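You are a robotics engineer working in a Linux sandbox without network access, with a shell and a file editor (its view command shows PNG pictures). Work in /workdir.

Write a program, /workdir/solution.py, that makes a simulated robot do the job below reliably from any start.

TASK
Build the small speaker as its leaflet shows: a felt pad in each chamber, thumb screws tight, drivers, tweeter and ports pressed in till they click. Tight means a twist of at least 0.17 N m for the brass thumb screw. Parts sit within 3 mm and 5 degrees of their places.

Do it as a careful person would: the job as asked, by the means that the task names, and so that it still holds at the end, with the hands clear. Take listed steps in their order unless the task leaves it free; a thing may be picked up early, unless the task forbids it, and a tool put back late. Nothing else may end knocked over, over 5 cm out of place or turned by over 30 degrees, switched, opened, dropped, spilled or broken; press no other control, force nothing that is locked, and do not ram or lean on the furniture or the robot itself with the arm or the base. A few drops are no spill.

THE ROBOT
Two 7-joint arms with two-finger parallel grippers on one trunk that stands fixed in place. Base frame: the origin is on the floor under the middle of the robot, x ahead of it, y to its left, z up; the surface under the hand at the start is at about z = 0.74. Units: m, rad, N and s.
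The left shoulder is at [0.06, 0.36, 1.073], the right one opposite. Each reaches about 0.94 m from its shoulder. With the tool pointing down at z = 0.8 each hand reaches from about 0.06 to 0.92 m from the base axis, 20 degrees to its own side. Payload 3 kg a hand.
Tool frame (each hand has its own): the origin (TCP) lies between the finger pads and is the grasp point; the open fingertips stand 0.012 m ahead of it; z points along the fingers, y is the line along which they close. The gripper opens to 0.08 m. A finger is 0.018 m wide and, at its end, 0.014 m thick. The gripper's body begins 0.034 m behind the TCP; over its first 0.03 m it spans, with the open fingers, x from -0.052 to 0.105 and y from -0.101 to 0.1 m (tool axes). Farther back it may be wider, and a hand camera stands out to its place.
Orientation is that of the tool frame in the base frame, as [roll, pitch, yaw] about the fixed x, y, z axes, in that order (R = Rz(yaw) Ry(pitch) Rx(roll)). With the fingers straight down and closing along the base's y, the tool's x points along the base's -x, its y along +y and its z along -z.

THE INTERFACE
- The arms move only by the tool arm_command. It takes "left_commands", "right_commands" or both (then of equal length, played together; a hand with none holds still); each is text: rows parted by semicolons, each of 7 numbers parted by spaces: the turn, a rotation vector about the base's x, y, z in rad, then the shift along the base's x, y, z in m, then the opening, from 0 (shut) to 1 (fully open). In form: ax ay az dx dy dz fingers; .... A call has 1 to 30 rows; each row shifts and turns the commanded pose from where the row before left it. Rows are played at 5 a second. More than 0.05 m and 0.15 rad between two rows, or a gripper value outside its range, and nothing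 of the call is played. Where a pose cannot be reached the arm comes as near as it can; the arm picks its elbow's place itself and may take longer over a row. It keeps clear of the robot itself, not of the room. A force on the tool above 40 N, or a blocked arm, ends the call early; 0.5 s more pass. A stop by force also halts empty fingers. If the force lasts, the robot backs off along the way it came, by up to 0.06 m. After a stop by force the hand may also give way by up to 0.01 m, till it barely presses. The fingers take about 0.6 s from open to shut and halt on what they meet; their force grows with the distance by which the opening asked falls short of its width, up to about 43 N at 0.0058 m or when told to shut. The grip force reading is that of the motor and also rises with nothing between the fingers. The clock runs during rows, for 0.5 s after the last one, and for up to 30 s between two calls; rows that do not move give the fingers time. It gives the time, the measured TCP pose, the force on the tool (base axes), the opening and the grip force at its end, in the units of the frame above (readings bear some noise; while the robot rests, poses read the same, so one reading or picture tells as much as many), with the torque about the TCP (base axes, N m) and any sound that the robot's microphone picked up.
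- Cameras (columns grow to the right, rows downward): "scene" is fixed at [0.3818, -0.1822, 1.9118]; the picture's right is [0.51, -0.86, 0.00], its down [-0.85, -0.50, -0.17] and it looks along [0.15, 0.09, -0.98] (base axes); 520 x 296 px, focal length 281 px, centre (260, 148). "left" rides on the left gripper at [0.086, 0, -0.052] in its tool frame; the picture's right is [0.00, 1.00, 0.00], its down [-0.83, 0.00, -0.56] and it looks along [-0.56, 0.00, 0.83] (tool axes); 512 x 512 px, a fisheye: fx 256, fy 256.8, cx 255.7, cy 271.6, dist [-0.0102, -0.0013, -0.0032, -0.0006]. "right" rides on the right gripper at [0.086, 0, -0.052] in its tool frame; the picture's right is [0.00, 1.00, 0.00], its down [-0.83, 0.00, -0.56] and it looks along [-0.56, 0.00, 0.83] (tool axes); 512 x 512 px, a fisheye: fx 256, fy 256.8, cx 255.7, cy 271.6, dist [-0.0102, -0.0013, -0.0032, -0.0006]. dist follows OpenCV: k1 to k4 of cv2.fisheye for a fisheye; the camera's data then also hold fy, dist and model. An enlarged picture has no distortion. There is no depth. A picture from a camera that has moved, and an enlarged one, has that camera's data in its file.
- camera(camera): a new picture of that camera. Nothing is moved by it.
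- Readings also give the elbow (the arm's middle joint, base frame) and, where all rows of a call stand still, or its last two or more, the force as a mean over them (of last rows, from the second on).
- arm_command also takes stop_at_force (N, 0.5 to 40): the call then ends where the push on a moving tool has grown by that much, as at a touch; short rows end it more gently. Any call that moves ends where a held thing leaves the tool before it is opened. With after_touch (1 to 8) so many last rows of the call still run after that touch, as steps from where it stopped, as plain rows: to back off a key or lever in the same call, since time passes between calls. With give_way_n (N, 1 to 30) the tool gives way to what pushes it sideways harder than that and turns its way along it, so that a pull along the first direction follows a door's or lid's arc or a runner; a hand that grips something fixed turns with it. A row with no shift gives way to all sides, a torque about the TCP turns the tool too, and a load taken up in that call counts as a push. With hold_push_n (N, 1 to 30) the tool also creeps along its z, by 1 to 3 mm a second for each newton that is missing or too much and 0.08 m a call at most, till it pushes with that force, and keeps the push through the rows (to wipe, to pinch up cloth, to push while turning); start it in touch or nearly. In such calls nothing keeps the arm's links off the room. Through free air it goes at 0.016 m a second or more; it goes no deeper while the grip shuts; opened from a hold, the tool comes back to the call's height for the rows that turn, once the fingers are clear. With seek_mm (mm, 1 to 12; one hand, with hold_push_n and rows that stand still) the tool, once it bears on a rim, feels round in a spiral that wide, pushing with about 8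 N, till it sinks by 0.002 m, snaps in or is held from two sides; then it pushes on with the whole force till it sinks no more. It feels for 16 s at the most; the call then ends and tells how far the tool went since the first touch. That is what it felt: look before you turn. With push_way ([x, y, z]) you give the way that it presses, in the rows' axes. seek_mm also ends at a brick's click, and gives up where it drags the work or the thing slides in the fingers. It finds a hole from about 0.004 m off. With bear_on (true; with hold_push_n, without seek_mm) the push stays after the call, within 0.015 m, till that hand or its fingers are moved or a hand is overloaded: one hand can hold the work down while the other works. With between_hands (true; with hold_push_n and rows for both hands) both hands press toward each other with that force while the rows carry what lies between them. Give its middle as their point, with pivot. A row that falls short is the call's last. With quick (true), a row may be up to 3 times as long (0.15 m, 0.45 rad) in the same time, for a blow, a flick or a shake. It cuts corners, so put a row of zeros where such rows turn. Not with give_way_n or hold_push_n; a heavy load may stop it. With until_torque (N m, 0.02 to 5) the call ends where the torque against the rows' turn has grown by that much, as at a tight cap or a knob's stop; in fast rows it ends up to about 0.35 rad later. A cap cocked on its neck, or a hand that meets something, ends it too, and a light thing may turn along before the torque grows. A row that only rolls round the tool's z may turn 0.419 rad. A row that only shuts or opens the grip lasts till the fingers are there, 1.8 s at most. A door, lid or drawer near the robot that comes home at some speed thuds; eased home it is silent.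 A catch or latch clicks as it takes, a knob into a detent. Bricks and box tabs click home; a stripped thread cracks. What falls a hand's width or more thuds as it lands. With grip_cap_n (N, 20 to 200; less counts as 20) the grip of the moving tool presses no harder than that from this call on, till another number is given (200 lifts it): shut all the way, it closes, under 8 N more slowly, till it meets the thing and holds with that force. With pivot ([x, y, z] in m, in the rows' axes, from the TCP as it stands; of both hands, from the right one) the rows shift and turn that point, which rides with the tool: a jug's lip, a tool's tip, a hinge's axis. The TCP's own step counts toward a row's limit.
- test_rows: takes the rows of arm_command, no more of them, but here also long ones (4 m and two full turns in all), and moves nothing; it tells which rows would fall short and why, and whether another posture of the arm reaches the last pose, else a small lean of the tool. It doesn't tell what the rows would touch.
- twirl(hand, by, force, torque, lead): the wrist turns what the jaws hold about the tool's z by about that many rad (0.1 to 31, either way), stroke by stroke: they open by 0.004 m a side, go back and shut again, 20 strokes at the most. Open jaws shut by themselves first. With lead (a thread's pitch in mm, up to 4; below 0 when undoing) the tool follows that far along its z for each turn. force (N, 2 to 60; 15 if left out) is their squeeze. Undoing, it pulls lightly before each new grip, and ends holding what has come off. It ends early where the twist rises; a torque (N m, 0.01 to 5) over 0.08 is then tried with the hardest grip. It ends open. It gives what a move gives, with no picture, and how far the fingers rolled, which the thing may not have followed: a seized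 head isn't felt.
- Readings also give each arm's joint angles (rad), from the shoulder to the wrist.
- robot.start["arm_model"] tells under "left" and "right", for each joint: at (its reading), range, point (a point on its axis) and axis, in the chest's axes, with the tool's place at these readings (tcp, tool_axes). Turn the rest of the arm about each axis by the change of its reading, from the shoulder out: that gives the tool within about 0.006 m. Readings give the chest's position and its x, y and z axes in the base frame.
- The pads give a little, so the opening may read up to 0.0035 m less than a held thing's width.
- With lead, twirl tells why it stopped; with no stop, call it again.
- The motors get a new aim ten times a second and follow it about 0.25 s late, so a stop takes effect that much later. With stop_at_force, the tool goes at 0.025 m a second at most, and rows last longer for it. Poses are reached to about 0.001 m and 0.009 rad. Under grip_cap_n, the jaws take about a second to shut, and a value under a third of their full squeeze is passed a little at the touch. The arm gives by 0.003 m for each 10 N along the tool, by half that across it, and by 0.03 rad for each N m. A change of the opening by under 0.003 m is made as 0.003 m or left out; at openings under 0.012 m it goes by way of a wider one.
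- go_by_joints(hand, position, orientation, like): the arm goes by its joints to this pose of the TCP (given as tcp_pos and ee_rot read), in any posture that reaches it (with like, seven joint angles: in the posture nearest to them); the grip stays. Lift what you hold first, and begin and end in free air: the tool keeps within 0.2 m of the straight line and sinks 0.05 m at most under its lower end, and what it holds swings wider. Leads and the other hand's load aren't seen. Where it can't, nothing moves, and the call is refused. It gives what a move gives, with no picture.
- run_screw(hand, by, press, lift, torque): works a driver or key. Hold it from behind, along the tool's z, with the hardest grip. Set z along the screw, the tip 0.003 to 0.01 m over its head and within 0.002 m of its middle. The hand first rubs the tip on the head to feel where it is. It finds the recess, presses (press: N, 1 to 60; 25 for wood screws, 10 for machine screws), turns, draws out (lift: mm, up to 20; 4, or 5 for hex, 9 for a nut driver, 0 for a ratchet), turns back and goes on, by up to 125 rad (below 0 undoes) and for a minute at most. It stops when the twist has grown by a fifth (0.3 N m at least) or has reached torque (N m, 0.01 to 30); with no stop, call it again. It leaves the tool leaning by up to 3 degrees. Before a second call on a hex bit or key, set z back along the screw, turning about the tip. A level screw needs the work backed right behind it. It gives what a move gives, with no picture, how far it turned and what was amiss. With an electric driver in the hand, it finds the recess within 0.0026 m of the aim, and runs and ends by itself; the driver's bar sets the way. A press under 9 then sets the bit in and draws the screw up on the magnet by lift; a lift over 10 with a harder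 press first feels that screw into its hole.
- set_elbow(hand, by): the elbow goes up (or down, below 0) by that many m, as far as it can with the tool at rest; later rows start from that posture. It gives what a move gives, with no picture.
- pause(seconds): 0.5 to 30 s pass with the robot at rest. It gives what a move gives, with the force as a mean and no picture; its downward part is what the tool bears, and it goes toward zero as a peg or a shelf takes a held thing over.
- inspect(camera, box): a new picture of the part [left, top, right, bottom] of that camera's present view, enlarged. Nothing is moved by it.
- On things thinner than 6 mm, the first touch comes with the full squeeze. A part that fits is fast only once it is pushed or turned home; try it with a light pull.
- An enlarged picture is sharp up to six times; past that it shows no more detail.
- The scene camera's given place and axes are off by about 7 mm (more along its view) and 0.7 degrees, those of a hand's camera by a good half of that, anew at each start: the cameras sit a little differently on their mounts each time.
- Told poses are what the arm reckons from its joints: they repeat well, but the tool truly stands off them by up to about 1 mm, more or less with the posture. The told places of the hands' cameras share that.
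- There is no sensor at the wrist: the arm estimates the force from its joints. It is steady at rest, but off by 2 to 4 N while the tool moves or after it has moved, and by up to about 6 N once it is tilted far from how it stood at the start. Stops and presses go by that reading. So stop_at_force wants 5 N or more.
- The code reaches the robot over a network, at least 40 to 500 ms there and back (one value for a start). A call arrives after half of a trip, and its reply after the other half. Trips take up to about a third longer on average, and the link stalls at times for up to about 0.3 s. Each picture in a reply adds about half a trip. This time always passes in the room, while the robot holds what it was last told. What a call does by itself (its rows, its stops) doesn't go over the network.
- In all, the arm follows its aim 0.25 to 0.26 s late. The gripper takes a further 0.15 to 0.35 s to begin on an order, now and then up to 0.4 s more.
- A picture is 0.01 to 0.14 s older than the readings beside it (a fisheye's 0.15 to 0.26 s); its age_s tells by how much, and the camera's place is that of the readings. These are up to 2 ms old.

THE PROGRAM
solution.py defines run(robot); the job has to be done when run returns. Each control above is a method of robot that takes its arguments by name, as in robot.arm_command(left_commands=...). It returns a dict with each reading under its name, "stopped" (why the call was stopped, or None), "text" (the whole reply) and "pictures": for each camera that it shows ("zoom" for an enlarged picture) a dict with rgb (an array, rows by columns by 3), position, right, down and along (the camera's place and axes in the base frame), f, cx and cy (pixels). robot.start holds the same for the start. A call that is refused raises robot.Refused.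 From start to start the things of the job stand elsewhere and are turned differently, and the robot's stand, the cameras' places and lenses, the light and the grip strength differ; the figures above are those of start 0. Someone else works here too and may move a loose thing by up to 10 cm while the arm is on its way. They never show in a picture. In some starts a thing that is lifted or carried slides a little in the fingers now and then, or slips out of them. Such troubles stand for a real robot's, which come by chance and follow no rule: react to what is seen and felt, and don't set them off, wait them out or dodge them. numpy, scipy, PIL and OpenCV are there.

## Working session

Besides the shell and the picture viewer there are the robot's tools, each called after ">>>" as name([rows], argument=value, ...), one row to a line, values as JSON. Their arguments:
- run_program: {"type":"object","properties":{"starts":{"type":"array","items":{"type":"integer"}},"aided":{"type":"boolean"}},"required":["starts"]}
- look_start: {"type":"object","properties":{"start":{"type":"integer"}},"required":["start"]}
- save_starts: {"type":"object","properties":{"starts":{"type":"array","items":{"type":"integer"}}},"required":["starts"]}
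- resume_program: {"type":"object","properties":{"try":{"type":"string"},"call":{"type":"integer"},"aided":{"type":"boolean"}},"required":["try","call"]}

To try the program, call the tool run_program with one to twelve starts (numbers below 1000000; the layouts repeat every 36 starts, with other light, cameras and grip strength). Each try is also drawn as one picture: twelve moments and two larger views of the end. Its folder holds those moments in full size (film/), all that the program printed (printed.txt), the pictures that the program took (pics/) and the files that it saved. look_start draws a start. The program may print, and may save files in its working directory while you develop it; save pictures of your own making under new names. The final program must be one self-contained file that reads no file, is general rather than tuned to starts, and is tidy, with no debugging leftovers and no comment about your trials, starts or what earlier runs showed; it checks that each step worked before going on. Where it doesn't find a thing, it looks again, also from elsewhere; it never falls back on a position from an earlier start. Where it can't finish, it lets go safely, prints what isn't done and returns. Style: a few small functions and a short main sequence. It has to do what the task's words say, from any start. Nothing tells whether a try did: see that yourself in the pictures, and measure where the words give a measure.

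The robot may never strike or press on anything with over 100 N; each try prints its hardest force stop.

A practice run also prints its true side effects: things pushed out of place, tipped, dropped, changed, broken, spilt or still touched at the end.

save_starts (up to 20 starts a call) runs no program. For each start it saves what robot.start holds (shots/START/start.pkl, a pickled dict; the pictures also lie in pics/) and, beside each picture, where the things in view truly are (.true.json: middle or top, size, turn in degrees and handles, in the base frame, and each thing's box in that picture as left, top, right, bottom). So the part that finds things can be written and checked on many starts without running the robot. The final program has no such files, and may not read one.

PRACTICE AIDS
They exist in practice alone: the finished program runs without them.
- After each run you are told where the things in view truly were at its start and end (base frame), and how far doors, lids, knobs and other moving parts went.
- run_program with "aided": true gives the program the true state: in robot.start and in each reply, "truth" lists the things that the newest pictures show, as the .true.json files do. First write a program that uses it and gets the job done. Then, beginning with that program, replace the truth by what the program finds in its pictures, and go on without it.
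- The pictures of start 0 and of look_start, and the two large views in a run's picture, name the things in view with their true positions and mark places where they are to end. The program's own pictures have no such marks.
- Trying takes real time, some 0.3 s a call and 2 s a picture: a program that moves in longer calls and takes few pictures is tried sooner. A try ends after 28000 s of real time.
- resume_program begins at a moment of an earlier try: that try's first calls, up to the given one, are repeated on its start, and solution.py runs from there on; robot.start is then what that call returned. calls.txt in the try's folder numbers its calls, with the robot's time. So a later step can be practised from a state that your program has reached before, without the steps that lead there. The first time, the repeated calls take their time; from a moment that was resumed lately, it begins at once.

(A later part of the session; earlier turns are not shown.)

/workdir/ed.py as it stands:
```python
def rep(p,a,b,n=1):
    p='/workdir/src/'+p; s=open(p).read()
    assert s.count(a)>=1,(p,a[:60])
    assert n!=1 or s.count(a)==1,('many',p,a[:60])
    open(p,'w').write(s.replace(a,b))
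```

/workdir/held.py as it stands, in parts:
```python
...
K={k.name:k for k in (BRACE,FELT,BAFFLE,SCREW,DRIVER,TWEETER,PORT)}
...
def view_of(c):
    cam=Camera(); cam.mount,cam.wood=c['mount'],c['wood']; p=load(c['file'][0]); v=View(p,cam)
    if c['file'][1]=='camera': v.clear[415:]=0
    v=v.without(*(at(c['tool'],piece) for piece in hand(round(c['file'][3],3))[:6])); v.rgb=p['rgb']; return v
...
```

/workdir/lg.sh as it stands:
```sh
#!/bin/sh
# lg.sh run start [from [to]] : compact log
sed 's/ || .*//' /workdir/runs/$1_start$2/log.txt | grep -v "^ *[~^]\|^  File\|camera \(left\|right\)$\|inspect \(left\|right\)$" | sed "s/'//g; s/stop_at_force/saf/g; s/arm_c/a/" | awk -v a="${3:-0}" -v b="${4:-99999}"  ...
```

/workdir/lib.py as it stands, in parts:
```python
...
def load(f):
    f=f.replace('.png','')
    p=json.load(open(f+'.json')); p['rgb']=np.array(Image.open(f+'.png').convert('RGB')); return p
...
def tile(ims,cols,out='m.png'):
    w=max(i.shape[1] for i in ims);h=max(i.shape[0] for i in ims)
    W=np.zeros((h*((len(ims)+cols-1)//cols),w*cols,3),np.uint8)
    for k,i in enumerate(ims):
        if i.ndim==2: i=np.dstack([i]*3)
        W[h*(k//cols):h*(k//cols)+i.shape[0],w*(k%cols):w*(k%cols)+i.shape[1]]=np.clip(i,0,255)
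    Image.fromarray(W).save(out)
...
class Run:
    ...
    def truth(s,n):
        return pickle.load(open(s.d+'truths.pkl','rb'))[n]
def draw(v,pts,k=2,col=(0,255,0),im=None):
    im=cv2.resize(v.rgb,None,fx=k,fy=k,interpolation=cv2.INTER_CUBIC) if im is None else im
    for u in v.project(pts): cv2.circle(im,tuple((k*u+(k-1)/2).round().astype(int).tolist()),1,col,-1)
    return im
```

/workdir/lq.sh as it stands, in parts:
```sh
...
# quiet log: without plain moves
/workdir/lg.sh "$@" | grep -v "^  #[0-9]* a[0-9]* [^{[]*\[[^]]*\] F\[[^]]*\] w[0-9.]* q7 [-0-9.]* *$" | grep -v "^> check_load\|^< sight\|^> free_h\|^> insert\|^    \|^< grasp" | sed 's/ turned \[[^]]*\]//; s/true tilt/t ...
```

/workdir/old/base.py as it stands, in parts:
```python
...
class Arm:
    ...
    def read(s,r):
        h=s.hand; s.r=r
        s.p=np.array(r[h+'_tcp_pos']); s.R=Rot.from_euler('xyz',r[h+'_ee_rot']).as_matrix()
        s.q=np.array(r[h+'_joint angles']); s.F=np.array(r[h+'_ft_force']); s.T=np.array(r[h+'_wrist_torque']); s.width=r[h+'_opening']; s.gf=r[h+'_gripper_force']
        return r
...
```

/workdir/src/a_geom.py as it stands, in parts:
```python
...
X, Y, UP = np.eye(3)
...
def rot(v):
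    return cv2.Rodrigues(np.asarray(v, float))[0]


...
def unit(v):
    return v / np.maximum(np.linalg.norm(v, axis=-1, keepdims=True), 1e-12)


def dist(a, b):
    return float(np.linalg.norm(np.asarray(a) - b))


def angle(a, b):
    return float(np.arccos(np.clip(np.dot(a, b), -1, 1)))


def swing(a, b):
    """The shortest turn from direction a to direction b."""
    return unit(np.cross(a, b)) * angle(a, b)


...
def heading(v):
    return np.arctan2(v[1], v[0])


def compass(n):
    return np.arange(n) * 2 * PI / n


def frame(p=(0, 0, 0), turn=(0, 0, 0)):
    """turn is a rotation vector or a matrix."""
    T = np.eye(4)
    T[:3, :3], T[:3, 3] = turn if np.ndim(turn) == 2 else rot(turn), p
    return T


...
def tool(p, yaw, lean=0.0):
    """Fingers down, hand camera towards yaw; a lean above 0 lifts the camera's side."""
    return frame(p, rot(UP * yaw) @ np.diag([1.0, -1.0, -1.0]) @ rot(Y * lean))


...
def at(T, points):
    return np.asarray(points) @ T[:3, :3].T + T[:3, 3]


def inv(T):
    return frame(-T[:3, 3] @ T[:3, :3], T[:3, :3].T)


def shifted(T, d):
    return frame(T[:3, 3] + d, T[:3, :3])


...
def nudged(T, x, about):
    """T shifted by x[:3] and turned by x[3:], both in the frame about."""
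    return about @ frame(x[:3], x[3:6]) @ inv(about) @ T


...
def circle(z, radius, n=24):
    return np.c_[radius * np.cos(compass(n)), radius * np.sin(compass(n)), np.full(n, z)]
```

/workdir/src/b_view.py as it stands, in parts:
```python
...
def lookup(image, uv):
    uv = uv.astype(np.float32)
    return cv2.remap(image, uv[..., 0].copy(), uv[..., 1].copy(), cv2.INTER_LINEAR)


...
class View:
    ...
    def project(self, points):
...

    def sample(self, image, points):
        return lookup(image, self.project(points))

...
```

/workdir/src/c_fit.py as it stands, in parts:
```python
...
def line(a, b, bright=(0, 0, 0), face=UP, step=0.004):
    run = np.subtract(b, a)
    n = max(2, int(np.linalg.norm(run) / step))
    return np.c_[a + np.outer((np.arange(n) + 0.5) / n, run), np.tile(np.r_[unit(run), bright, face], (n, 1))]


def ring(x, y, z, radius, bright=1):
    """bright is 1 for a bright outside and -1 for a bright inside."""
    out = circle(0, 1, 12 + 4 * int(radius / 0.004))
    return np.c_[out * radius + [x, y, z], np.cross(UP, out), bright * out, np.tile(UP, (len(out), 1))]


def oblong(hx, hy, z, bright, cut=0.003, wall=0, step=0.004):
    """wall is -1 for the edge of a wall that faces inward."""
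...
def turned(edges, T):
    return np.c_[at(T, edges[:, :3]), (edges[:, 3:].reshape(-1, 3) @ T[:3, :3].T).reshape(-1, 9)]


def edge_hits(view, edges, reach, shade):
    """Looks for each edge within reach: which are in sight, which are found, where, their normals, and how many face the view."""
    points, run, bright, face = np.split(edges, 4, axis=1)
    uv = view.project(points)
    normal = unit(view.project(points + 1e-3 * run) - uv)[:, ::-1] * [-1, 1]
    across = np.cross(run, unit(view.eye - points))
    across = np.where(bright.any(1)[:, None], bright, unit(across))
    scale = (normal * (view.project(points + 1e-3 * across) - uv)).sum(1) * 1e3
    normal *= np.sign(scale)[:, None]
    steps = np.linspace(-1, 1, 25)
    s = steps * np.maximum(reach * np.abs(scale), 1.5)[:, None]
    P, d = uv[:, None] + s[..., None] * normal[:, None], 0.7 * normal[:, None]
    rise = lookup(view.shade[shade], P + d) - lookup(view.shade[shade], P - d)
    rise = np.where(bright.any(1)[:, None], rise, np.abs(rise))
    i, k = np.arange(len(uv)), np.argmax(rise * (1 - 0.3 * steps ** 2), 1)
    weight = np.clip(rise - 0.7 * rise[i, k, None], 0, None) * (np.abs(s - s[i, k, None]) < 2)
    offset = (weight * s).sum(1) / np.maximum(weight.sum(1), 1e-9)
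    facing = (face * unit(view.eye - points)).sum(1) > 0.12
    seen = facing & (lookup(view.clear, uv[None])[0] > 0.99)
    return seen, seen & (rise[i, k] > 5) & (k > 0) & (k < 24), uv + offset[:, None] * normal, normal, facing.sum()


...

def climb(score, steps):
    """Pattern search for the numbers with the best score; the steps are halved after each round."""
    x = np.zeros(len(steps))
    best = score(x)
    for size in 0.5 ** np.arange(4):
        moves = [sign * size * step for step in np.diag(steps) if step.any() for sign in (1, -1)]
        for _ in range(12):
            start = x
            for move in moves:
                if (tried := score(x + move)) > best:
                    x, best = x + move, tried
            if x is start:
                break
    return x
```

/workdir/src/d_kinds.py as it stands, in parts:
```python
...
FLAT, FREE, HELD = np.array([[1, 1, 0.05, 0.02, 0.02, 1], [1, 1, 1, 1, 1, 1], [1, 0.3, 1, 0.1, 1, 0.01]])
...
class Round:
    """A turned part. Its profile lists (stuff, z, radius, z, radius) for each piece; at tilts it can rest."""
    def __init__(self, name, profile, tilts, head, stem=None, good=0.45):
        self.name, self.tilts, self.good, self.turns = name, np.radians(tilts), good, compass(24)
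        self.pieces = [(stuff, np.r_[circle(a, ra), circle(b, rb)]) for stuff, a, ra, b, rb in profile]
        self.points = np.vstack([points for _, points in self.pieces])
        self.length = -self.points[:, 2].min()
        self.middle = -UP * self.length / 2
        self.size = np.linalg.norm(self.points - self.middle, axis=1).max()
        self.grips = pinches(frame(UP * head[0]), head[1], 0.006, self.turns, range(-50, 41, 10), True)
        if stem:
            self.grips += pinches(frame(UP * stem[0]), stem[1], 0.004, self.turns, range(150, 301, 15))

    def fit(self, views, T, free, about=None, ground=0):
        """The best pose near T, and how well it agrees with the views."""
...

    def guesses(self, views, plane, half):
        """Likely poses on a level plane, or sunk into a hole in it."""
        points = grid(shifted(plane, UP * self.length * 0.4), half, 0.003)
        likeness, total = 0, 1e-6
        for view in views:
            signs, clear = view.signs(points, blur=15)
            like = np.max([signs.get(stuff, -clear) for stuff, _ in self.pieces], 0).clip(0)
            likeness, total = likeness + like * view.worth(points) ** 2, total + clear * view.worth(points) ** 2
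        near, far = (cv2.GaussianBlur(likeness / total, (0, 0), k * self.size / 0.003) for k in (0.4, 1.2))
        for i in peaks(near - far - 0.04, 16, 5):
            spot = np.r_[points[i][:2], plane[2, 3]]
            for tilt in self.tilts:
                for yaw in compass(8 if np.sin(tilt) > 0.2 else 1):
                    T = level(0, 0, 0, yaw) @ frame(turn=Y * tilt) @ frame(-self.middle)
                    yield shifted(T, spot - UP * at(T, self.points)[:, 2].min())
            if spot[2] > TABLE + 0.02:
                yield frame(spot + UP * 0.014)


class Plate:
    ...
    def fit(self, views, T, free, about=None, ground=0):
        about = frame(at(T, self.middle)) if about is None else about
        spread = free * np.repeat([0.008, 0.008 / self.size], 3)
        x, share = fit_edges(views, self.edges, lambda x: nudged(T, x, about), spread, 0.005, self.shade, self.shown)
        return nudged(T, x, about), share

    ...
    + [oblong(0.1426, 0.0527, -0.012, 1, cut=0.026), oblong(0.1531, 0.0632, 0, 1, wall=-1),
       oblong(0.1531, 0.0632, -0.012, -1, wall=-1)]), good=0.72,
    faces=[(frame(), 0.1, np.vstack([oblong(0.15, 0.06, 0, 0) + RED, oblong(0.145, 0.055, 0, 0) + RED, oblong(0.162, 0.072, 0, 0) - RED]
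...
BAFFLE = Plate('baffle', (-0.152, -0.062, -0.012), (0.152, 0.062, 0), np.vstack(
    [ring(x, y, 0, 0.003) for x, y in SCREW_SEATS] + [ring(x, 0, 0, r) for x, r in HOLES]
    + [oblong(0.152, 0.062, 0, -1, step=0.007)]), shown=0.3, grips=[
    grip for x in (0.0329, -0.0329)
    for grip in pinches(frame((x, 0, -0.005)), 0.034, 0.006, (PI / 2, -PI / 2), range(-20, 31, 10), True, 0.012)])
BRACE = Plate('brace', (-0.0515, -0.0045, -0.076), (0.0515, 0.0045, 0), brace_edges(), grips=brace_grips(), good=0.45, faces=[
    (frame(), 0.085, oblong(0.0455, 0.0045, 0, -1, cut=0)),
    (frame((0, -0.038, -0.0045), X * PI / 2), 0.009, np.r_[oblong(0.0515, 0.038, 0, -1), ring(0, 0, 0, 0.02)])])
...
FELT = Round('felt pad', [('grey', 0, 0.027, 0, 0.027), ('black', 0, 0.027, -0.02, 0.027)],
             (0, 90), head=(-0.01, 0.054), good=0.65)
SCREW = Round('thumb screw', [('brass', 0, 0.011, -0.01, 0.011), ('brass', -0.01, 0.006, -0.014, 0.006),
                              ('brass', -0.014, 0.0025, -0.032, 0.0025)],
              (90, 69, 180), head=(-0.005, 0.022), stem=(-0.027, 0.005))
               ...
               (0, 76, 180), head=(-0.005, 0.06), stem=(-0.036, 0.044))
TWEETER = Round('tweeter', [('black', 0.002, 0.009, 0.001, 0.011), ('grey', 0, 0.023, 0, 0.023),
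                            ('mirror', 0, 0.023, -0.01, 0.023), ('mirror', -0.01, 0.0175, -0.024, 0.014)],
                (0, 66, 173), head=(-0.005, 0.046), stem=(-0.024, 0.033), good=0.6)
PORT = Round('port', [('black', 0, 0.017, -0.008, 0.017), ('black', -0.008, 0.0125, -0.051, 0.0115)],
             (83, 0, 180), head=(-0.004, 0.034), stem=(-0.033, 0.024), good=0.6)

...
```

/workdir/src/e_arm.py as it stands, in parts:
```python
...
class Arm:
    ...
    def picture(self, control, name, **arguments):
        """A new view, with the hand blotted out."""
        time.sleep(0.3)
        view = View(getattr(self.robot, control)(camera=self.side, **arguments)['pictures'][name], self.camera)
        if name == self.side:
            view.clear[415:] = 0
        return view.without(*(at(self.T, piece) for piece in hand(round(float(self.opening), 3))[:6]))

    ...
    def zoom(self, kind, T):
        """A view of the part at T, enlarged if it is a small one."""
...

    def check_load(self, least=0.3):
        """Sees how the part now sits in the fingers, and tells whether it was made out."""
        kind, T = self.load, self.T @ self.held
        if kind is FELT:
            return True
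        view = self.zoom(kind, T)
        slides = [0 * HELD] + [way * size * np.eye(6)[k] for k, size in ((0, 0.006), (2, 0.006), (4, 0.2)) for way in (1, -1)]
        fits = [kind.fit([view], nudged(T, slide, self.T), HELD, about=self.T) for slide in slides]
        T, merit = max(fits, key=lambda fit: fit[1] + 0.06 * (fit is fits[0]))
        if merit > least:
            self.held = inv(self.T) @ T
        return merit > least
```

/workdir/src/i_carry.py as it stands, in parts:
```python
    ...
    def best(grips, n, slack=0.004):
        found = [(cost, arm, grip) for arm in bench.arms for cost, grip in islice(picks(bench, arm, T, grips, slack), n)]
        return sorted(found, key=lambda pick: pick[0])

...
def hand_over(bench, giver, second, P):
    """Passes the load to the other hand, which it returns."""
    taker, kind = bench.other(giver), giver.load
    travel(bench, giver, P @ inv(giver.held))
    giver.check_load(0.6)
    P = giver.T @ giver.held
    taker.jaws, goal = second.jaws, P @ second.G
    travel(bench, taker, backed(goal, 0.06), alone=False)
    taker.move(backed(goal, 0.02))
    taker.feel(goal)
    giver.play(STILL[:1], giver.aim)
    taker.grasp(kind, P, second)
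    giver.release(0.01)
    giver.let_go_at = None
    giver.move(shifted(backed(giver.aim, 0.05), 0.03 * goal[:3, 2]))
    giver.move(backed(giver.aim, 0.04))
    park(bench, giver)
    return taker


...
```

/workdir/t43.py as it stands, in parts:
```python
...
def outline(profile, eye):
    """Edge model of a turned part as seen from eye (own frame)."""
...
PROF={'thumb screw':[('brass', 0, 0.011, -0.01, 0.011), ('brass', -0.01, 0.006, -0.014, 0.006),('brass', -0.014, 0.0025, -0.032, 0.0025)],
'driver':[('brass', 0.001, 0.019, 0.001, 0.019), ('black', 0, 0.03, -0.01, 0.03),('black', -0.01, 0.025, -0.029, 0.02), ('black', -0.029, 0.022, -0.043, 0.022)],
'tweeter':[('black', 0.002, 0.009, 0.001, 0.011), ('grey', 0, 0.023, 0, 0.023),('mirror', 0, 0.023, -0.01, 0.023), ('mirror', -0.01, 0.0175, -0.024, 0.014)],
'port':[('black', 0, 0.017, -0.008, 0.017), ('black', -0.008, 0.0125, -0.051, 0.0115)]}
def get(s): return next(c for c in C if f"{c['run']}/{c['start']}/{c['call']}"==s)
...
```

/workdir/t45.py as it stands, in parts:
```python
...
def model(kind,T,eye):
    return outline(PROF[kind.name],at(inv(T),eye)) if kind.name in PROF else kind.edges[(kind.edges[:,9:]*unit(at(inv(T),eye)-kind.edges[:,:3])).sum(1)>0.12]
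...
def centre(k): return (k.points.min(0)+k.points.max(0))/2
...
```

```bash
cd /workdir; cat > t47.py <<'E'
from t45 import *
PROF['tweeter']=[('black', 0.0005, 0.0117, 0, 0.0117), ('grey', 0, 0.0215, 0, 0.0215),('mirror', -0.001, 0.023, -0.009, 0.023), ('mirror', -0.009, 0.016, -0.0265, 0.016)]
PROF['port']=[('black', 0, 0.017, -0.008, 0.017), ('black', -0.008, 0.012, -0.051, 0.0115),('black', -0.051, 0.0093, -0.051, 0.0093)]
CEN={'tweeter':-0.013*UP}
def slid(v,kind,T,tool,K0=0.08,sig=1.5,pen=0.04,R=0.012):
    img=cv2.GaussianBlur(v.tint,(0,0),sig)
    G=np.dstack([cv2.Sobel(img[...,c],-1,*d) for c in (2,0) for d in ((1,0),(0,1))])/8*sig*2.5*v.clear[...,None]
    a=np.arange(-R,R+1e-6,0.001); S=np.array(list(product(a,(-0.001,0,0.001),a))); best=[]
    n0=len(model(kind,T,v.eye))
    for turn in np.radians(np.arange(-42,43,3)):
        P=nudged(T,np.r_[0,0,0,0,turn,0],tool); e=turned(model(kind,P,v.eye),P)
        uv=v.project(e[:,:3]); n=unit(v.project(e[:,:3]+1e-3*e[:,3:6])-uv)[:,::-1]*[-1,1]
        uv=v.project(e[:,:3]+(S@tool[:3,:3].T)[:,None]); s=lookup(G,uv); c=lookup(v.clear,uv)
        across=np.hypot((s[...,:2]*n).sum(-1),(s[...,2:]*n).sum(-1)); tot=np.linalg.norm(s,axis=-1)
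        val=(2*across**2-tot**2)/(tot**2+K0**2)
        sc=val.sum(1)/(c.sum(1)+0.3*n0)*1.3-pen*(np.linalg.norm(S,axis=1)/0.01+abs(turn)/0.4)
        i=sc.argmax(); best.append((sc[i],shifted(P,tool[:3,:3]@S[i])))
    return max(best,key=lambda b:b[0])[::-1]
if __name__=='__main__':
  ims=[];out=[]
  for c in C:
    if not any(c['kind'].startswith(a) for a in sys.argv[1:]): continue
    k=K[c['kind']]; v=view_of(c); H=c['held'].copy(); H[1,3]=0; H[:3,:3]=rot(swing(H[:3,2],unit(H[:3,2]*[1,0,1])))@H[:3,:3]; T0=c['tool']@H; t0=time.time(); cen=CEN.get(k.name,centre(k))
    T,m=slid(v,k,T0,c['tool']); e0=(at(H,cen)-c['truth'])*1000; e=(at(inv(c['tool'])@T,cen)-c['truth'])*1000
    out.append(f"{c['run']}/{c['start']}/{c['call']} {c['ctx']} m{m:.2f} prior {e0[0]:.0f},{e0[2]:.0f},{np.degrees(angle(T0[:3,2],UP))-c['tilt']:.0f} fit {e[0]:.0f},{e[2]:.0f},{np.degrees(angle(T[:3,2],UP))-c['tilt']:.0f}")
    im=draw(v,at(T,model(k,T,v.eye)[:,:3]),1,im=(255*(v.rgb/255)**0.7).astype(np.uint8)); ims.append(cv2.resize(im[40:420,66:446],(260,260),interpolation=cv2.INTER_AREA))
  for i in range(0,len(out),3): print(' | '.join(out[i:i+3]))
  print(time.time()-t0); tile(ims,6)
E
python3 t47.py port tweeter driver thumb
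```

```text
19/10/199 H m0.50 prior -2,0,0 fit -1,-1,0 | 19/12/85 H m0.19 prior -2,-0,-0 fit -14,-8,-3 | 19/12/197 H m0.23 prior -1,-1,0 fit -0,-7,24
19/12/212 I m0.53 prior -1,-1,-1 fit -1,0,-1 | 19/12/241 H m0.13 prior -0,-0,-0 fit -1,-4,-24 | 19/12/254 I m0.49 prior -1,1,0 fit -4,1,0
19/12/292 H m0.26 prior -1,-0,0 fit -9,3,-12 | 19/3/190 H m0.36 prior 0,-0,0 fit -2,1,0 | 19/5/92 H m0.25 prior -1,-0,1 fit -7,3,-5
19/5/105 I m0.45 prior -2,-1,1 fit -4,1,1 | 19/5/186 H m0.27 prior -1,1,-0 fit -11,5,-9 | 19/5/199 I m0.46 prior -0,-1,0 fit -2,-0,0
19/5/227 H m0.26 prior -0,-0,1 fit 7,5,40 | 19/5/240 I m0.26 prior 1,0,-1 fit -18,7,29 | 20/12/122 I m0.82 prior -3,0,0 fit 0,-2,0
20/3/105 I m0.82 prior -0,0,0 fit 1,-1,0 | 20/5/76 I m0.81 prior -0,1,0 fit 1,-1,0 | 20/8/77 I m0.82 prior -2,-0,0 fit -1,-1,0
21/13/292 H m0.27 prior -1,-5,-7 fit -4,-3,-40 | 21/13/305 I m0.39 prior -5,-2,-7 fit -19,0,2 | 21/13/384 H m0.27 prior -1,-0,-0 fit 13,-4,-27
21/13/402 I m0.46 prior -1,-0,-0 fit -3,1,5 | 21/13/458 H m0.23 prior -1,0,-0 fit 15,-3,42 | 21/13/543 H m0.24 prior 1,1,-3 fit 8,10,18
21/13/556 I m0.39 prior 0,2,-3 fit -2,1,0 | 21/13/591 H m0.19 prior -1,-0,-0 fit -1,-6,24 | 21/13/608 I m0.48 prior 0,-1,0 fit -2,1,0
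21/13/634 I m0.86 prior -2,0,0 fit 0,-2,0 | 21/13/660 I m0.82 prior -2,-0,0 fit -1,-1,0 | 21/13/686 I m0.61 prior -3,3,0 fit -2,-0,0
21/13/727 H m0.72 prior 0,0,-0 fit 0,-2,-0 | 21/13/812 H m0.68 prior -3,-9,-29 fit 0,-3,-2 | 21/13/910 H m0.72 prior 3,-0,-2 fit 1,-3,1
21/13/977 H m0.71 prior 1,-0,-1 fit 1,-2,2 | 21/6/253 H m0.23 prior -2,1,-0 fit -14,7,-9 | 21/6/265 I m0.31 prior -1,-2,-0 fit -13,-3,2
21/6/272 I m0.26 prior -6,4,-19 fit -16,4,13 | 21/6/279 I m0.21 prior -4,5,-2 fit 5,-3,3 | 21/6/286 I m0.20 prior -5,6,-4 fit 7,-5,1
21/6/337 H m0.32 prior 1,-1,-5 fit 0,-1,-5 | 21/6/353 I m0.55 prior 0,1,-5 fit -3,1,-2 | 21/6/408 H m0.22 prior -2,-0,-0 fit -1,-1,-3
21/6/420 I m0.30 prior -1,-2,-1 fit -2,1,-1 | 21/6/453 H m0.34 prior 1,0,0 fit -4,1,-6 | 21/6/469 I m0.56 prior -1,1,-1 fit -2,0,-1
21/6/512 H m0.27 prior -2,-0,0 fit -12,5,-9 | 21/6/525 I m0.30 prior 0,-2,-1 fit -13,-3,2 | 21/6/555 I m0.76 prior -2,1,0 fit -0,-1,0
21/6/596 I m0.82 prior -2,0,0 fit -1,-2,0 | 21/6/621 I m0.80 prior -2,2,-1 fit -0,-2,-1 | 21/6/645 I m0.41 prior -5,3,-16 fit -1,-1,-1
21/6/673 H m0.68 prior 7,-1,-5 fit 1,-2,1 | 21/6/758 H m0.80 prior -2,0,0 fit -1,0,0 | 21/6/771 I m0.49 prior -5,-0,-7 fit -9,9,-1
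21/6/799 I m0.49 prior 2,-10,-11 fit -5,4,0 | 21/6/830 H m0.76 prior -2,-1,-0 fit -1,0,-0 | 21/6/856 H m0.85 prior -0,0,-0 fit -1,-3,-0
21/6/869 I m0.67 prior -3,2,-3 fit -1,1,0 | 21/6/929 H m0.66 prior 3,0,-2 fit 1,-1,1 | 21/6/987 H m0.62 prior 1,-0,0 fit -1,-0,0
21/6/1038 H m0.62 prior 2,1,-0 fit -1,-0,-0 | 21/6/1098 H m0.66 prior -1,0,0 fit -3,-1,0 | 21/6/1151 H m0.70 prior 1,0,-2 fit -1,-0,1
21/6/1205 H m0.69 prior 8,-2,0 fit -2,0,0 | 21/6/1258 H m0.65 prior 3,-1,-1 fit 1,-2,2
1.9820005893707275
```

```bash
cd /workdir; for s in 6 13; do W=170 ./lg.sh 021 $s 540 880 | grep "=====\|saf: [68]\|hold_push\|fit hover\|< finished" | grep -A7 -B2 "fit hover" | grep -v "^--" | sed 's/ q7 [-0-9.]*//; s/turned \[[^]]*\]//' | cut -c1-150; done | head -70
```

```text
  #550 a10 t1932.3 R p[0.554,-0.2122,0.7838] F[-1.1,0.7,4.0] w0.0798 {saf: 8} [hardest press of base,trunk or arm so far: 44 N]
  #557 a14 t1944.2 R p[0.4956,-0.002,0.8561] F[2.5,-0.4,-0.1] w0.0593 {saf: 8} [hardest press of base,trunk or arm so far: 44 N,stopped in row 13 (rig
  fit hover driver merit 0.92 moved [ 0.5 -0.  -0. ]  [err [-0.2  0.4  0.4] true tilt 0 yaw 74.0]
  #563 a11 t1951.7 R p[0.4946,-0.0,0.8625] F[-1.7,0.2,3.7] w0.0501 {saf: 6} [hardest press of base,trunk or arm so far: 44 N,stopped in row 9 (right h
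  #564 a10 t1954.3 R p[0.4946,-0.0,0.8622] F[-3.0,0.8,13.2] w0.0501 {hold_push_n: 12} [hardest press of base,trunk or arm so far: 44 N]
  #565 a10 t1956.9 R p[0.4944,0.0002,0.8611] F[-8.3,-3.1,22.6] w0.0499 {hold_push_n: 22} [heard: snap,hardest press of base,trunk or arm so far: 44 N]
< finished 0s True
> fetch ===== driver (1 to go) after call 565
  #576 a10 t1979.1 R p[0.4433,-0.325,0.7843] F[-0.5,0.9,3.6] w0.08 {saf: 8} [hardest press of base,trunk or arm so far: 44 N]
> fetch ===== driver (1 to go) after call 581
  #591 a10 t2007.9 R p[0.416,-0.198,0.7835] F[-0.8,0.3,3.6] w0.0796 {saf: 8} [hardest press of base,trunk or arm so far: 44 N]
  #598 a14 t2021.4 R p[0.393,0.105,0.8563] F[-4.7,3.1,1.8] w0.0598 {saf: 8} [hardest press of base,trunk or arm so far: 44 N,stopped in row 13 (right 
  fit hover driver merit 0.93 moved [-0.5  0.  -0. ]  [err [-0.5  0.7  0.5] true tilt 0 yaw -70.0]
  #604 a11 t2029.5 R p[0.3938,0.105,0.8623] F[-0.4,1.1,2.9] w0.0499 {saf: 6} [hardest press of base,trunk or arm so far: 44 N,stopped in row 9 (right 
  #605 a10 t2032.1 R p[0.394,0.1053,0.8621] F[-2.6,-2.3,11.6] w0.0497 {hold_push_n: 12} [hardest press of base,trunk or arm so far: 44 N]
  #606 a10 t2033.3 R p[0.3942,0.1053,0.8615] F[-1.1,2.1,3.7] w0.0497 {hold_push_n: 22} [heard: snap,hardest press of base,trunk or arm so far: 44 N,st
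< finished 0s True
> fetch ===== tweeter (1 to go) after call 606
  #616 a10 t2066.6 R p[0.5451,-0.4261,0.7645] F[-1.6,2.6,3.1] w0.0658 {saf: 8} [hardest press of base,trunk or arm so far: 44 N]
  #623 a8 t2078.6 R p[0.4406,0.0535,0.8639] F[-1.7,2.0,1.9] w0.0444 {saf: 8} [hardest press of base,trunk or arm so far: 44 N,stopped in row 4 (right 
  #624 a2 t2088.9 R p[0.4479,0.0506,0.8532] F[-0.6,2.9,3.5] w0.0446 {hold_push_n: 8,seek_mm: 4,push_way: [0,0,-1]} [the right tool went since the firs
  fit hover tweeter merit 0.48 moved [10.6 -2.4 -0. ]  [err [ 9.8 -2.5 -6.4] true tilt 18 yaw 128.0]
< finished 0s False
> fetch ===== tweeter (1 to go) after call 629
  #640 a10 t2121.0 L p[0.4512,0.0541,0.8545] F[1.5,1.9,1.3] w0.066 {saf: 8} [hardest press of base,trunk or arm so far: 44 N]
  #647 a8 t2129.0 L p[0.4434,0.0555,0.8654] F[-0.7,2.5,2.7] w0.0449 {saf: 8} [hardest press of base,trunk or arm so far: 44 N,stopped in row 4 (left h
  #648 a2 t2145.9 L p[0.448,0.0526,0.8522] F[-0.1,1.5,0.4] w0.0446 {hold_push_n: 8,seek_mm: 4,push_way: [0,0,-1]} [the left tool went since the first 
  fit hover tweeter merit 0.96 moved [ 0.8 -0.3 -0. ]  [err [0.7 3.1 0.3] true tilt 0 yaw 127.0]
  #654 a11 t2154.0 L p[0.4445,0.0548,0.8626] F[2.0,1.1,0.9] w0.0281 {saf: 6} [hardest press of base,trunk or arm so far: 44 N,stopped in row 9 (left h
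  #655 a10 t2156.6 L p[0.4447,0.0547,0.8625] F[-0.4,2.9,10.4] w0.0281 {hold_push_n: 12} [hardest press of base,trunk or arm so far: 44 N]
  #656 a10 t2159.2 L p[0.4443,0.0549,0.8613] F[-7.5,4.7,22.2] w0.0278 {hold_push_n: 22} [heard: snap,hardest press of base,trunk or arm so far: 44 N]
< finished 0s True
> fetch ===== port (2 to go) after call 656
  #669 a10 t2196.8 R p[0.5432,-0.3468,0.7581] F[-0.1,1.5,3.9] w0.0437 {saf: 8} [hardest press of base,trunk or arm so far: 44 N]
  #676 a8 t2214.5 L p[0.6592,0.137,0.8867] F[1.3,2.2,-0.5] w0.0541 {saf: 8} [hardest press of base,trunk or arm so far: 44 N,stopped in row 5 (left ha
  #871 a11 t2648.1 R p[0.5297,-0.0401,0.8919] F[-0.5,1.0,3.1] w0.0324 {saf: 8} [hardest press of base,trunk or arm so far: 44 N,stopped in row 5 (righ
  #872 a2 t2660.0 R p[0.5308,-0.0412,0.8667] F[0.0,2.1,2.8] w0.0324 {hold_push_n: 8,seek_mm: 4,push_way: [0,0,-1]} [the right tool went since the firs
  fit hover port merit 0.95 moved [ 1.6 -0.6 -0. ]  [err [ 0.7 -0.1 -2.6] true tilt 0 yaw 179.0]
  #878 a11 t2668.1 R p[0.5289,-0.0439,0.8623] F[0.0,1.9,3.2] w0.0 {saf: 6} [hardest press of base,trunk or arm so far: 44 N,stopped in row 8 (right ha
  #879 a10 t2670.7 R p[0.5292,-0.0436,0.8621] F[-3.3,-0.4,13.7] w0.0 {hold_push_n: 12} [hardest press of base,trunk or arm so far: 44 N]
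  #880 a10 t2673.2 R p[0.5287,-0.0439,0.8612] F[-6.6,-3.0,22.6] w0.0 {hold_push_n: 22} [heard: snap,hardest press of base,trunk or arm so far: 44 N]
< finished 0s True
> fetch ===== port (1 to go) after call 880
  #558 a8 t1741.1 R p[0.5358,-0.1409,0.8723] F[-0.7,-1.9,2.2] w0.0208 {saf: 8} [stopped in row 4 (right hand): TOUCH]
  #559 a2 t1747.9 R p[0.5384,-0.1435,0.8595] F[0.1,0.9,2.4] w0.0208 {hold_push_n: 8,seek_mm: 4,push_way: [0,0,-1]} [the right tool went since the firs
  fit hover thumb screw merit 0.94 moved [ 0.  -0.7 -0. ]  [err [ 0.1 -1.5  0.3] true tilt 0 yaw 80.0]
  #565 a8 t1755.9 R p[0.5385,-0.1436,0.8611] F[-0.5,0.0,1.5] w0.034 {saf: 8} 
< finished 0s True
> fetch ===== thumb screw (1 to go) after call 568
  #587 a10 t2004.0 L p[0.3728,-0.0432,0.7549] F[1.4,-1.2,3.7] w0.0254 {saf: 8} 
  #594 a8 t2020.7 R p[0.4205,-0.0215,0.8738] F[2.2,1.7,3.6] w0.0416 {saf: 8} 
  #610 a8 t2051.1 R p[0.5361,0.1178,0.8623] F[-1.2,2.2,3.5] w0.0208 {saf: 8} [stopped in row 8 (right hand): TOUCH]
  fit hover thumb screw merit 0.63 moved [-0.4  1.1 -0. ]  [err [-1.1  0.6 -0.1] true tilt 0 yaw 87.0]
  #616 a8 t2059.3 R p[0.5363,0.1199,0.8606] F[-0.8,-1.1,3.0] w0.0337 {saf: 8} 
< finished 0s True
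> fetch ===== driver (2 to go) after call 619
  #629 a10 t2250.3 R p[0.5558,-0.3102,0.784] F[-0.9,-0.2,2.8] w0.0799 {saf: 8} 
  #636 a14 t2265.4 R p[0.5777,0.0639,0.8553] F[-0.5,0.3,3.1] w0.0597 {saf: 8} [stopped in row 13 (right hand): TOUCH]
  fit hover driver merit 0.92 moved [ 0.  0. -0.]  [err [-1.1 -0.9  0.5] true tilt 0 yaw 20.0]
  #642 a11 t2274.0 R p[0.5772,0.0602,0.8623] F[1.2,0.7,5.1] w0.0498 {saf: 6} [stopped in row 10 (right hand): TOUCH]
  #643 a10 t2276.7 R p[0.5775,0.0604,0.862] F[-0.6,-1.3,12.0] w0.0498 {hold_push_n: 12} 
  #644 a10 t2279.3 R p[0.5775,0.0604,0.8608] F[-3.9,-5.5,21.7] w0.0505 {hold_push_n: 22} [heard: snap]
< finished 0s True
> fetch ===== driver (1 to go) after call 644
  #655 a10 t2304.6 R p[0.3959,-0.2812,0.7838] F[-1.1,0.3,1.3] w0.0799 {saf: 8} 
  #662 a14 t2318.0 R p[0.5815,-0.0853,0.8523] F[-0.2,0.1,3.2] w0.0594 {saf: 8} [stopped in row 14 (right hand): TOUCH]
  fit hover driver merit 0.91 moved [0. 0. 0.]  [err [-0.8 -0.6  0.9] true tilt 0 yaw 40.0]
  #668 a11 t2326.6 R p[0.5797,-0.0853,0.862] F[-0.7,1.6,1.4] w0.0495 {saf: 6} [stopped in row 9 (right hand): TOUCH]
  #669 a10 t2329.2 R p[0.58,-0.0851,0.8618] F[-4.5,-0.5,11.7] w0.0495 {hold_push_n: 12} 
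  #670 a10 t2331.9 R p[0.5794,-0.0852,0.8608] F[-8.3,-3.0,21.6] w0.0495 {hold_push_n: 22} [heard: snap]
```

```bash
cd /workdir; cp -r src src_021; cat > e1.py <<'E'
from ed import rep
# ---- outlines of held round parts
rep('b_view.py','''    def sample(self, image, points):''','''    def normals(self, edges):
        """The ways across the edges in the picture."""
        return unit(self.project(edges[:, :3] + 1e-3 * edges[:, 3:6]) - self.project(edges[:, :3]))[:, ::-1] * [-1, 1]

    def sample(self, image, points):''')
rep('c_fit.py','''    uv = view.project(points)
    normal = unit(view.project(points + 1e-3 * run) - uv)[:, ::-1] * [-1, 1]
''','''    uv, normal = view.project(points), view.normals(edges)
''')
rep('c_fit.py','''def climb(score, steps):''','''def slide(view, outline, T, about):
    """Tries all the ways in which a part at T can have slid between the jaws of the tool at about.

    Returns the pose whose outline best follows the edges in the view, and how well it does."""
    tint = cv2.GaussianBlur(view.tint[..., ::2].copy(), (0, 0), 1.5)
    slopes = np.dstack([cv2.Sobel(tint, -1, 1, 0), cv2.Sobel(tint, -1, 0, 1)]) * view.clear[..., None]
    steps, sideways = np.linspace(-0.012, 0.012, 25), np.array([-0.001, 0, 0.001]) - (inv(about) @ T)[1, 3]
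    shifts, full, fits = np.array(list(product(steps, sideways, steps))) @ about[:3, :3].T, len(outline(T, view.eye)), []
    for turn in np.radians(range(-42, 43, 3)):
        P = nudged(T, np.r_[0, 0, 0, 0, turn, 0], about)
        edges = outline(P, view.eye)
        uv, normal = view.project(edges[:, :3] + shifts[:, None]), view.normals(edges)
        slope = lookup(slopes, uv)
        across, whole = ((slope[..., :2] * normal[:, :1] + slope[..., 2:] * normal[:, 1:]) ** 2).sum(-1), (slope ** 2).sum(-1)
        merit = 1.8 * ((2 * across - whole) / (whole + 0.03)).sum(1) / (lookup(view.clear, uv).sum(1) + 0.3 * full)
        merit -= 5.5 * np.linalg.norm(shifts, axis=1) + 0.14 * abs(turn)
        fits.append((shifted(P, shifts[merit.argmax()]), merit.max()))
    return max(fits, key=lambda fit: fit[1])


def climb(score, steps):''')
rep('d_kinds.py','''        self.name, self.tilts, self.good, self.turns = name, np.radians(tilts), good, compass(24)
        self.pieces = [(stuff, np.r_[circle(a, ra), circle(b, rb)]) for stuff, a, ra, b, rb in profile]
        self.points = np.vstack([points for _, points in self.pieces])
''','''        self.name, self.profile, self.tilts, self.good, self.turns = name, profile, np.radians(tilts), good, compass(24)
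        self.pieces = [(stuff, np.r_[circle(a, ra), circle(b, rb)]) for stuff, a, ra, b, rb in profile]
        self.points = np.vstack([ring for _, ends in self.pieces for ring in np.linspace(*np.split(ends, 2), 6)])
        self.holds = [head] + [stem] * bool(stem)  # (z, width) of the places to grip it
''')
rep('d_kinds.py','''    def guesses(self, views, plane, half):
        """Likely poses on a level''','''    def outline(self, T, eye):
        """The rims and flanks of the part at T that can be seen from the eye, as an edge model."""
        eye, rims = at(inv(T), eye), np.array([piece[1:] for piece in self.profile]).reshape(-1, 2)
        edges = [ring(0, 0, z, r, 0, n=36) for z, r in rims]
        for _, a, ra, b, rb in self.profile:
            if a - b > 0.003 and abs(graze := (rb + (ra - rb) / (a - b) * (eye[2] - b)) / np.hypot(*eye[:2])) < 1:
                for out in (rot(UP * (heading(eye) + side * np.arccos(graze))) @ X for side in (1, -1)):
                    edges.append(line(out * ra + UP * a, out * rb + UP * b, step=0.002))
        edges = np.vstack(edges)
        x, y, z = np.linspace(edges[:, :3], edges[:, :3] + 0.07 * unit(eye - edges[:, :3]), 71)[1:].T
        return turned(edges[(np.hypot(x, y) > np.interp(z, *rims[::-1].T, 0, 0) - 0.0002).all(1)], T)

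    def guesses(self, views, plane, half):
        """Likely poses on a level''')
rep('c_fit.py','''def ring(x, y, z, radius, bright=1):
    """bright is 1 for a bright outside and -1 for a bright inside."""
    out = circle(0, 1, 12 + 4 * int(radius / 0.004))''','''def ring(x, y, z, radius, bright=1, n=None):
    """bright is 1 for a bright outside and -1 for a bright inside."""
    out = circle(0, 1, n or 12 + 4 * int(radius / 0.004))''')
rep('d_kinds.py','''[ring for _, ends in self.pieces for ring in np.linspace''','''[hoop for _, ends in self.pieces for hoop in np.linspace''')
rep('d_kinds.py','''TWEETER = Round('tweeter', [('black', 0.002, 0.009, 0.001, 0.011), ('grey', 0, 0.023, 0, 0.023),
                            ('mirror', 0, 0.023, -0.01, 0.023), ('mirror', -0.01, 0.0175, -0.024, 0.014)],
                (0, 66, 173), head=(-0.005, 0.046), stem=(-0.024, 0.033), good=0.6)
PORT = Round('port', [('black', 0, 0.017, -0.008, 0.017), ('black', -0.008, 0.0125, -0.051, 0.0115)],
''','''TWEETER = Round('tweeter', [('black', 0.0005, 0.0117, 0.0005, 0.0117), ('grey', 0, 0.0215, 0, 0.0215),
                            ('mirror', -0.001, 0.023, -0.009, 0.023), ('mirror', -0.009, 0.016, -0.0265, 0.016)],
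                (0, 67, 180), head=(-0.005, 0.046), stem=(-0.024, 0.033), good=0.6)
PORT = Round('port', [('black', 0, 0.017, -0.008, 0.017), ('black', -0.008, 0.012, -0.051, 0.0115),
                      ('black', -0.051, 0.0093, -0.051, 0.0093)],
''')
rep('d_kinds.py','''oblong(0.1531, 0.0632, -0.012, -1, wall=-1)]), good=0.72,''','''oblong(0.1531, 0.0632, -0.012, -1, wall=-1)]), good=0.72, shown=0.4,''')
rep('e_arm.py','''    def check_load(self, least=0.3):''','''    def check_load(self):''')
rep('e_arm.py','''        if kind is FELT:
            return True
        view = self.zoom(kind, T)
        slides = [0 * HELD] + [way * size * np.eye(6)[k] for k, size in ((0, 0.006), (2, 0.006), (4, 0.2)) for way in (1, -1)]
        fits = [kind.fit([view], nudged(T, slide, self.T), HELD, about=self.T) for slide in slides]
        T, merit = max(fits, key=lambda fit: fit[1] + 0.06 * (fit is fits[0]))
        if merit > least:
            self.held = inv(self.T) @ T
        return merit > least
''','''        view = self.zoom(kind, T)
        if kind in (BRACE, BAFFLE, SCREW):
            moves = [0 * HELD] + [way * size * np.eye(6)[k] for k, size in ((0, 0.006), (2, 0.006), (4, 0.2)) for way in (1, -1)]
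            fits = [kind.fit([view], nudged(T, move, self.T), HELD, about=self.T) for move in moves]
            T, merit = max(fits, key=lambda fit: fit[1] + 0.06 * (fit is fits[0]))
        else:
            T, merit = slide(view, kind.outline, T, self.T)
        if merit > 0.55:
            self.held = inv(self.T) @ T
        return merit > 0.55
''')
rep('i_carry.py','giver.check_load(0.6)','giver.check_load()')
E
python3 e1.py; cat > t48.py <<'E'
from held import *
C=pickle.load(open('held.pkl','rb'))
# felts, from the pictures taken by sight
for run,start in ((21,0),(21,4),(21,6),(21,7),(21,9),(21,13),(21,1)):
    r=Run(run,start); call=0; felt=False
    for l in r.log:
        if m:=re.match(r'  #(\d+) (inspect|camera)',l): call=int(m[1])
        if l.startswith('> fetch'): felt='felt' in l
        if felt and (m:=re.match(r'< check_load .*held \[(.*?)\] z \[(.*?)\]',l)):
            p,z=(np.array(m[i].split(),float) for i in (1,2)); z=unit(z); x=unit(np.cross(Y,z)); r.at(call); v=r.view(call)
            t=min([t for t in r.truth(call) if 'felt' in t['name']],key=lambda t:dist(t['centre'],v.tool[:3,3]))
            C.append(dict(run=run,start=start,call=call,kind='felt pad',ctx='I',held=frame(p,np.c_[x,np.cross(z,x),z]),truth=at(inv(v.tool),t['centre']),tilt=t['tilt'],file=r.files[call],tool=v.tool,mount=v.camera.mount,wood=v.camera.wood))
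out=[];ims=[]
for c in C:
    k=K[c['kind']]
    if k not in (FELT,TWEETER,PORT): continue
    if k is PORT and c['call'] not in (727,812,771,869,1098): continue
    v=view_of(c); T0=c['tool']@c['held']; T,m=slide(v,k.outline,T0,c['tool']); e0=(at(c['held'],k.middle)-c['truth'])*1000; e=(at(inv(c['tool'])@T,k.middle)-c['truth'])*1000
    out.append(f"{k.name[:4]} {c['start']}/{c['call']} m{m:.2f} prior {e0[0]:.0f},{e0[2]:.0f},{np.degrees(angle(T0[:3,2],UP))-c['tilt']:.0f} fit {e[0]:.0f},{e[2]:.0f},{np.degrees(angle(T[:3,2],UP))-c['tilt']:.0f}")
    if k is FELT: ims.append(draw(v,k.outline(T,v.eye)[:,:3],1)[200:440,136:376])
for i in range(0,len(out),3): print(' | '.join(out[i:i+3]))
tile(ims,6)
E
python3 t48.py
```

```text
twee 13/686 m0.89 prior -3,3,0 fit -4,1,3 | port 13/727 m1.00 prior 0,0,-0 fit 0,-2,-0 | port 13/812 m0.93 prior -3,-9,-29 fit 0,-3,-2
twee 6/621 m1.12 prior -2,3,-1 fit -0,-1,-1 | twee 6/645 m0.57 prior -5,3,-16 fit -1,-0,-1 | port 6/771 m0.68 prior -5,-0,-7 fit -11,11,-1
port 6/869 m0.90 prior -3,2,-3 fit -1,1,0 | port 6/1098 m0.89 prior -1,0,0 fit -3,-1,0 | felt 0/102 m0.57 prior -7,-0,0 fit -10,-3,18
felt 0/126 m0.50 prior -3,1,0 fit -16,12,12 | felt 4/102 m0.57 prior -2,-0,0 fit -15,10,3 | felt 4/125 m0.67 prior -0,-1,-1 fit -8,7,41
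felt 6/129 m0.69 prior -1,-1,0 fit -6,3,0 | felt 6/153 m0.63 prior -0,-1,0 fit -8,8,39 | felt 6/183 m0.50 prior 1,-1,-1 fit 2,1,20
felt 7/102 m0.58 prior 0,0,0 fit -7,3,39 | felt 7/125 m0.51 prior -0,-0,0 fit -8,-7,24 | felt 9/100 m0.51 prior 0,1,0 fit -11,11,42
felt 9/144 m0.63 prior 1,-0,0 fit -7,-7,27 | felt 9/173 m0.67 prior 1,-1,0 fit -10,9,42 | felt 13/121 m0.62 prior -4,-0,0 fit -13,9,39
felt 13/179 m0.66 prior -2,0,0 fit -6,-2,27 | felt 13/235 m0.65 prior -3,1,-1 fit -13,12,35 | felt 1/100 m0.58 prior -6,-0,0 fit -14,3,27
felt 1/131 m0.70 prior -1,-1,0 fit -10,-2,15 | felt 1/159 m0.74 prior 0,-1,-1 fit -4,1,14
```

View /workdir/m.png

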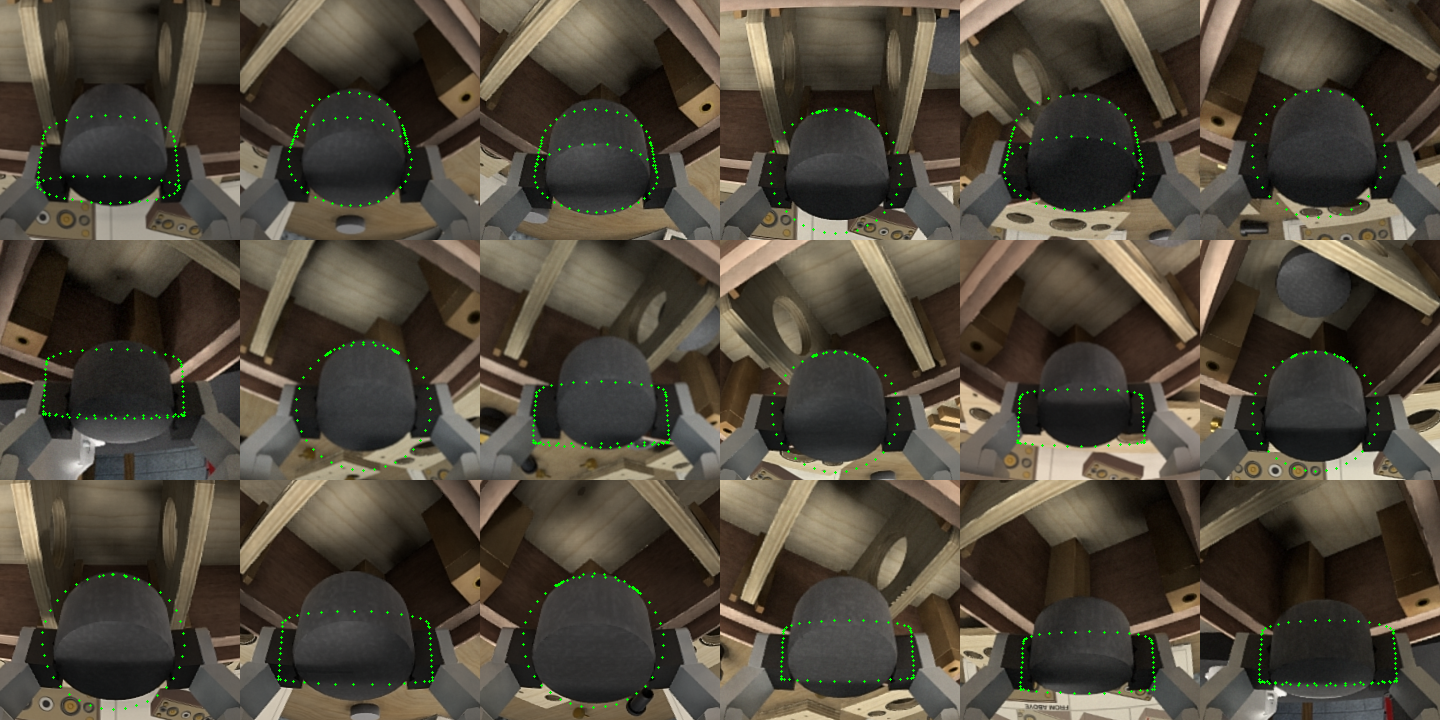

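```bash
cd /workdir; cat > t49.py <<'E'
exec(open('t48.py').read().split('out=[];ims=[]')[0])
out=[];ims=[]
sy,sx,sz=map(float,sys.argv[1:4])
for c in C:
    k=K[c['kind']]
    if k is not FELT: continue
    v=view_of(c); T0=c['tool']@c['held']
    def ol(T,eye):
        e=turned(FELT.outline(T,eye),inv(T@frame(FELT.middle))); s=np.array([sx,c['file'][3]*sy/0.054,sz]); e[:,:3]*=s; e[:,3:6]=unit(e[:,3:6]*s); return turned(e,T@frame(FELT.middle))
    T,m=slide(v,ol,T0,c['tool']); e0=(at(c['held'],k.middle)-c['truth'])*1000; e=(at(inv(c['tool'])@T,k.middle)-c['truth'])*1000
    out.append(f"{c['start']}/{c['call']} m{m:.2f} p {e0[0]:.0f},{e0[2]:.0f} fit {e[0]:.0f},{e[2]:.0f},{np.degrees(angle(T[:3,2],UP))-c['tilt']:.0f}")
    ims.append(draw(v,ol(T,v.eye)[:,:3],1)[200:440,136:376])
for i in range(0,len(out),6): print(' | '.join(out[i:i+6]))
tile(ims,6)
E
python3 t49.py 1.08 1 1
```

```text
0/102 m0.98 p -7,-0 fit -7,3,0 | 0/126 m0.95 p -3,1 fit -4,8,24 | 4/102 m1.04 p -2,-0 fit -2,2,0 | 4/125 m0.94 p -0,-1 fit -2,6,26 | 6/129 m0.81 p -1,-1 fit -3,0,0 | 6/153 m0.84 p -0,-1 fit -1,7,21
6/183 m0.71 p 1,-1 fit 2,1,20 | 7/102 m0.98 p 0,0 fit -2,7,21 | 7/125 m0.88 p -0,-0 fit -7,9,30 | 9/100 m0.78 p 0,1 fit 1,0,39 | 9/144 m0.97 p 1,-0 fit -5,3,0 | 9/173 m0.92 p 1,-1 fit -6,7,42
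13/121 m0.96 p -4,-0 fit -6,2,39 | 13/179 m0.88 p -2,0 fit -5,7,27 | 13/235 m0.87 p -3,1 fit -6,6,32 | 1/100 m0.89 p -6,-0 fit -6,6,39 | 1/131 m0.80 p -1,-1 fit -7,2,0 | 1/159 m0.83 p 0,-1 fit -2,1,14
```

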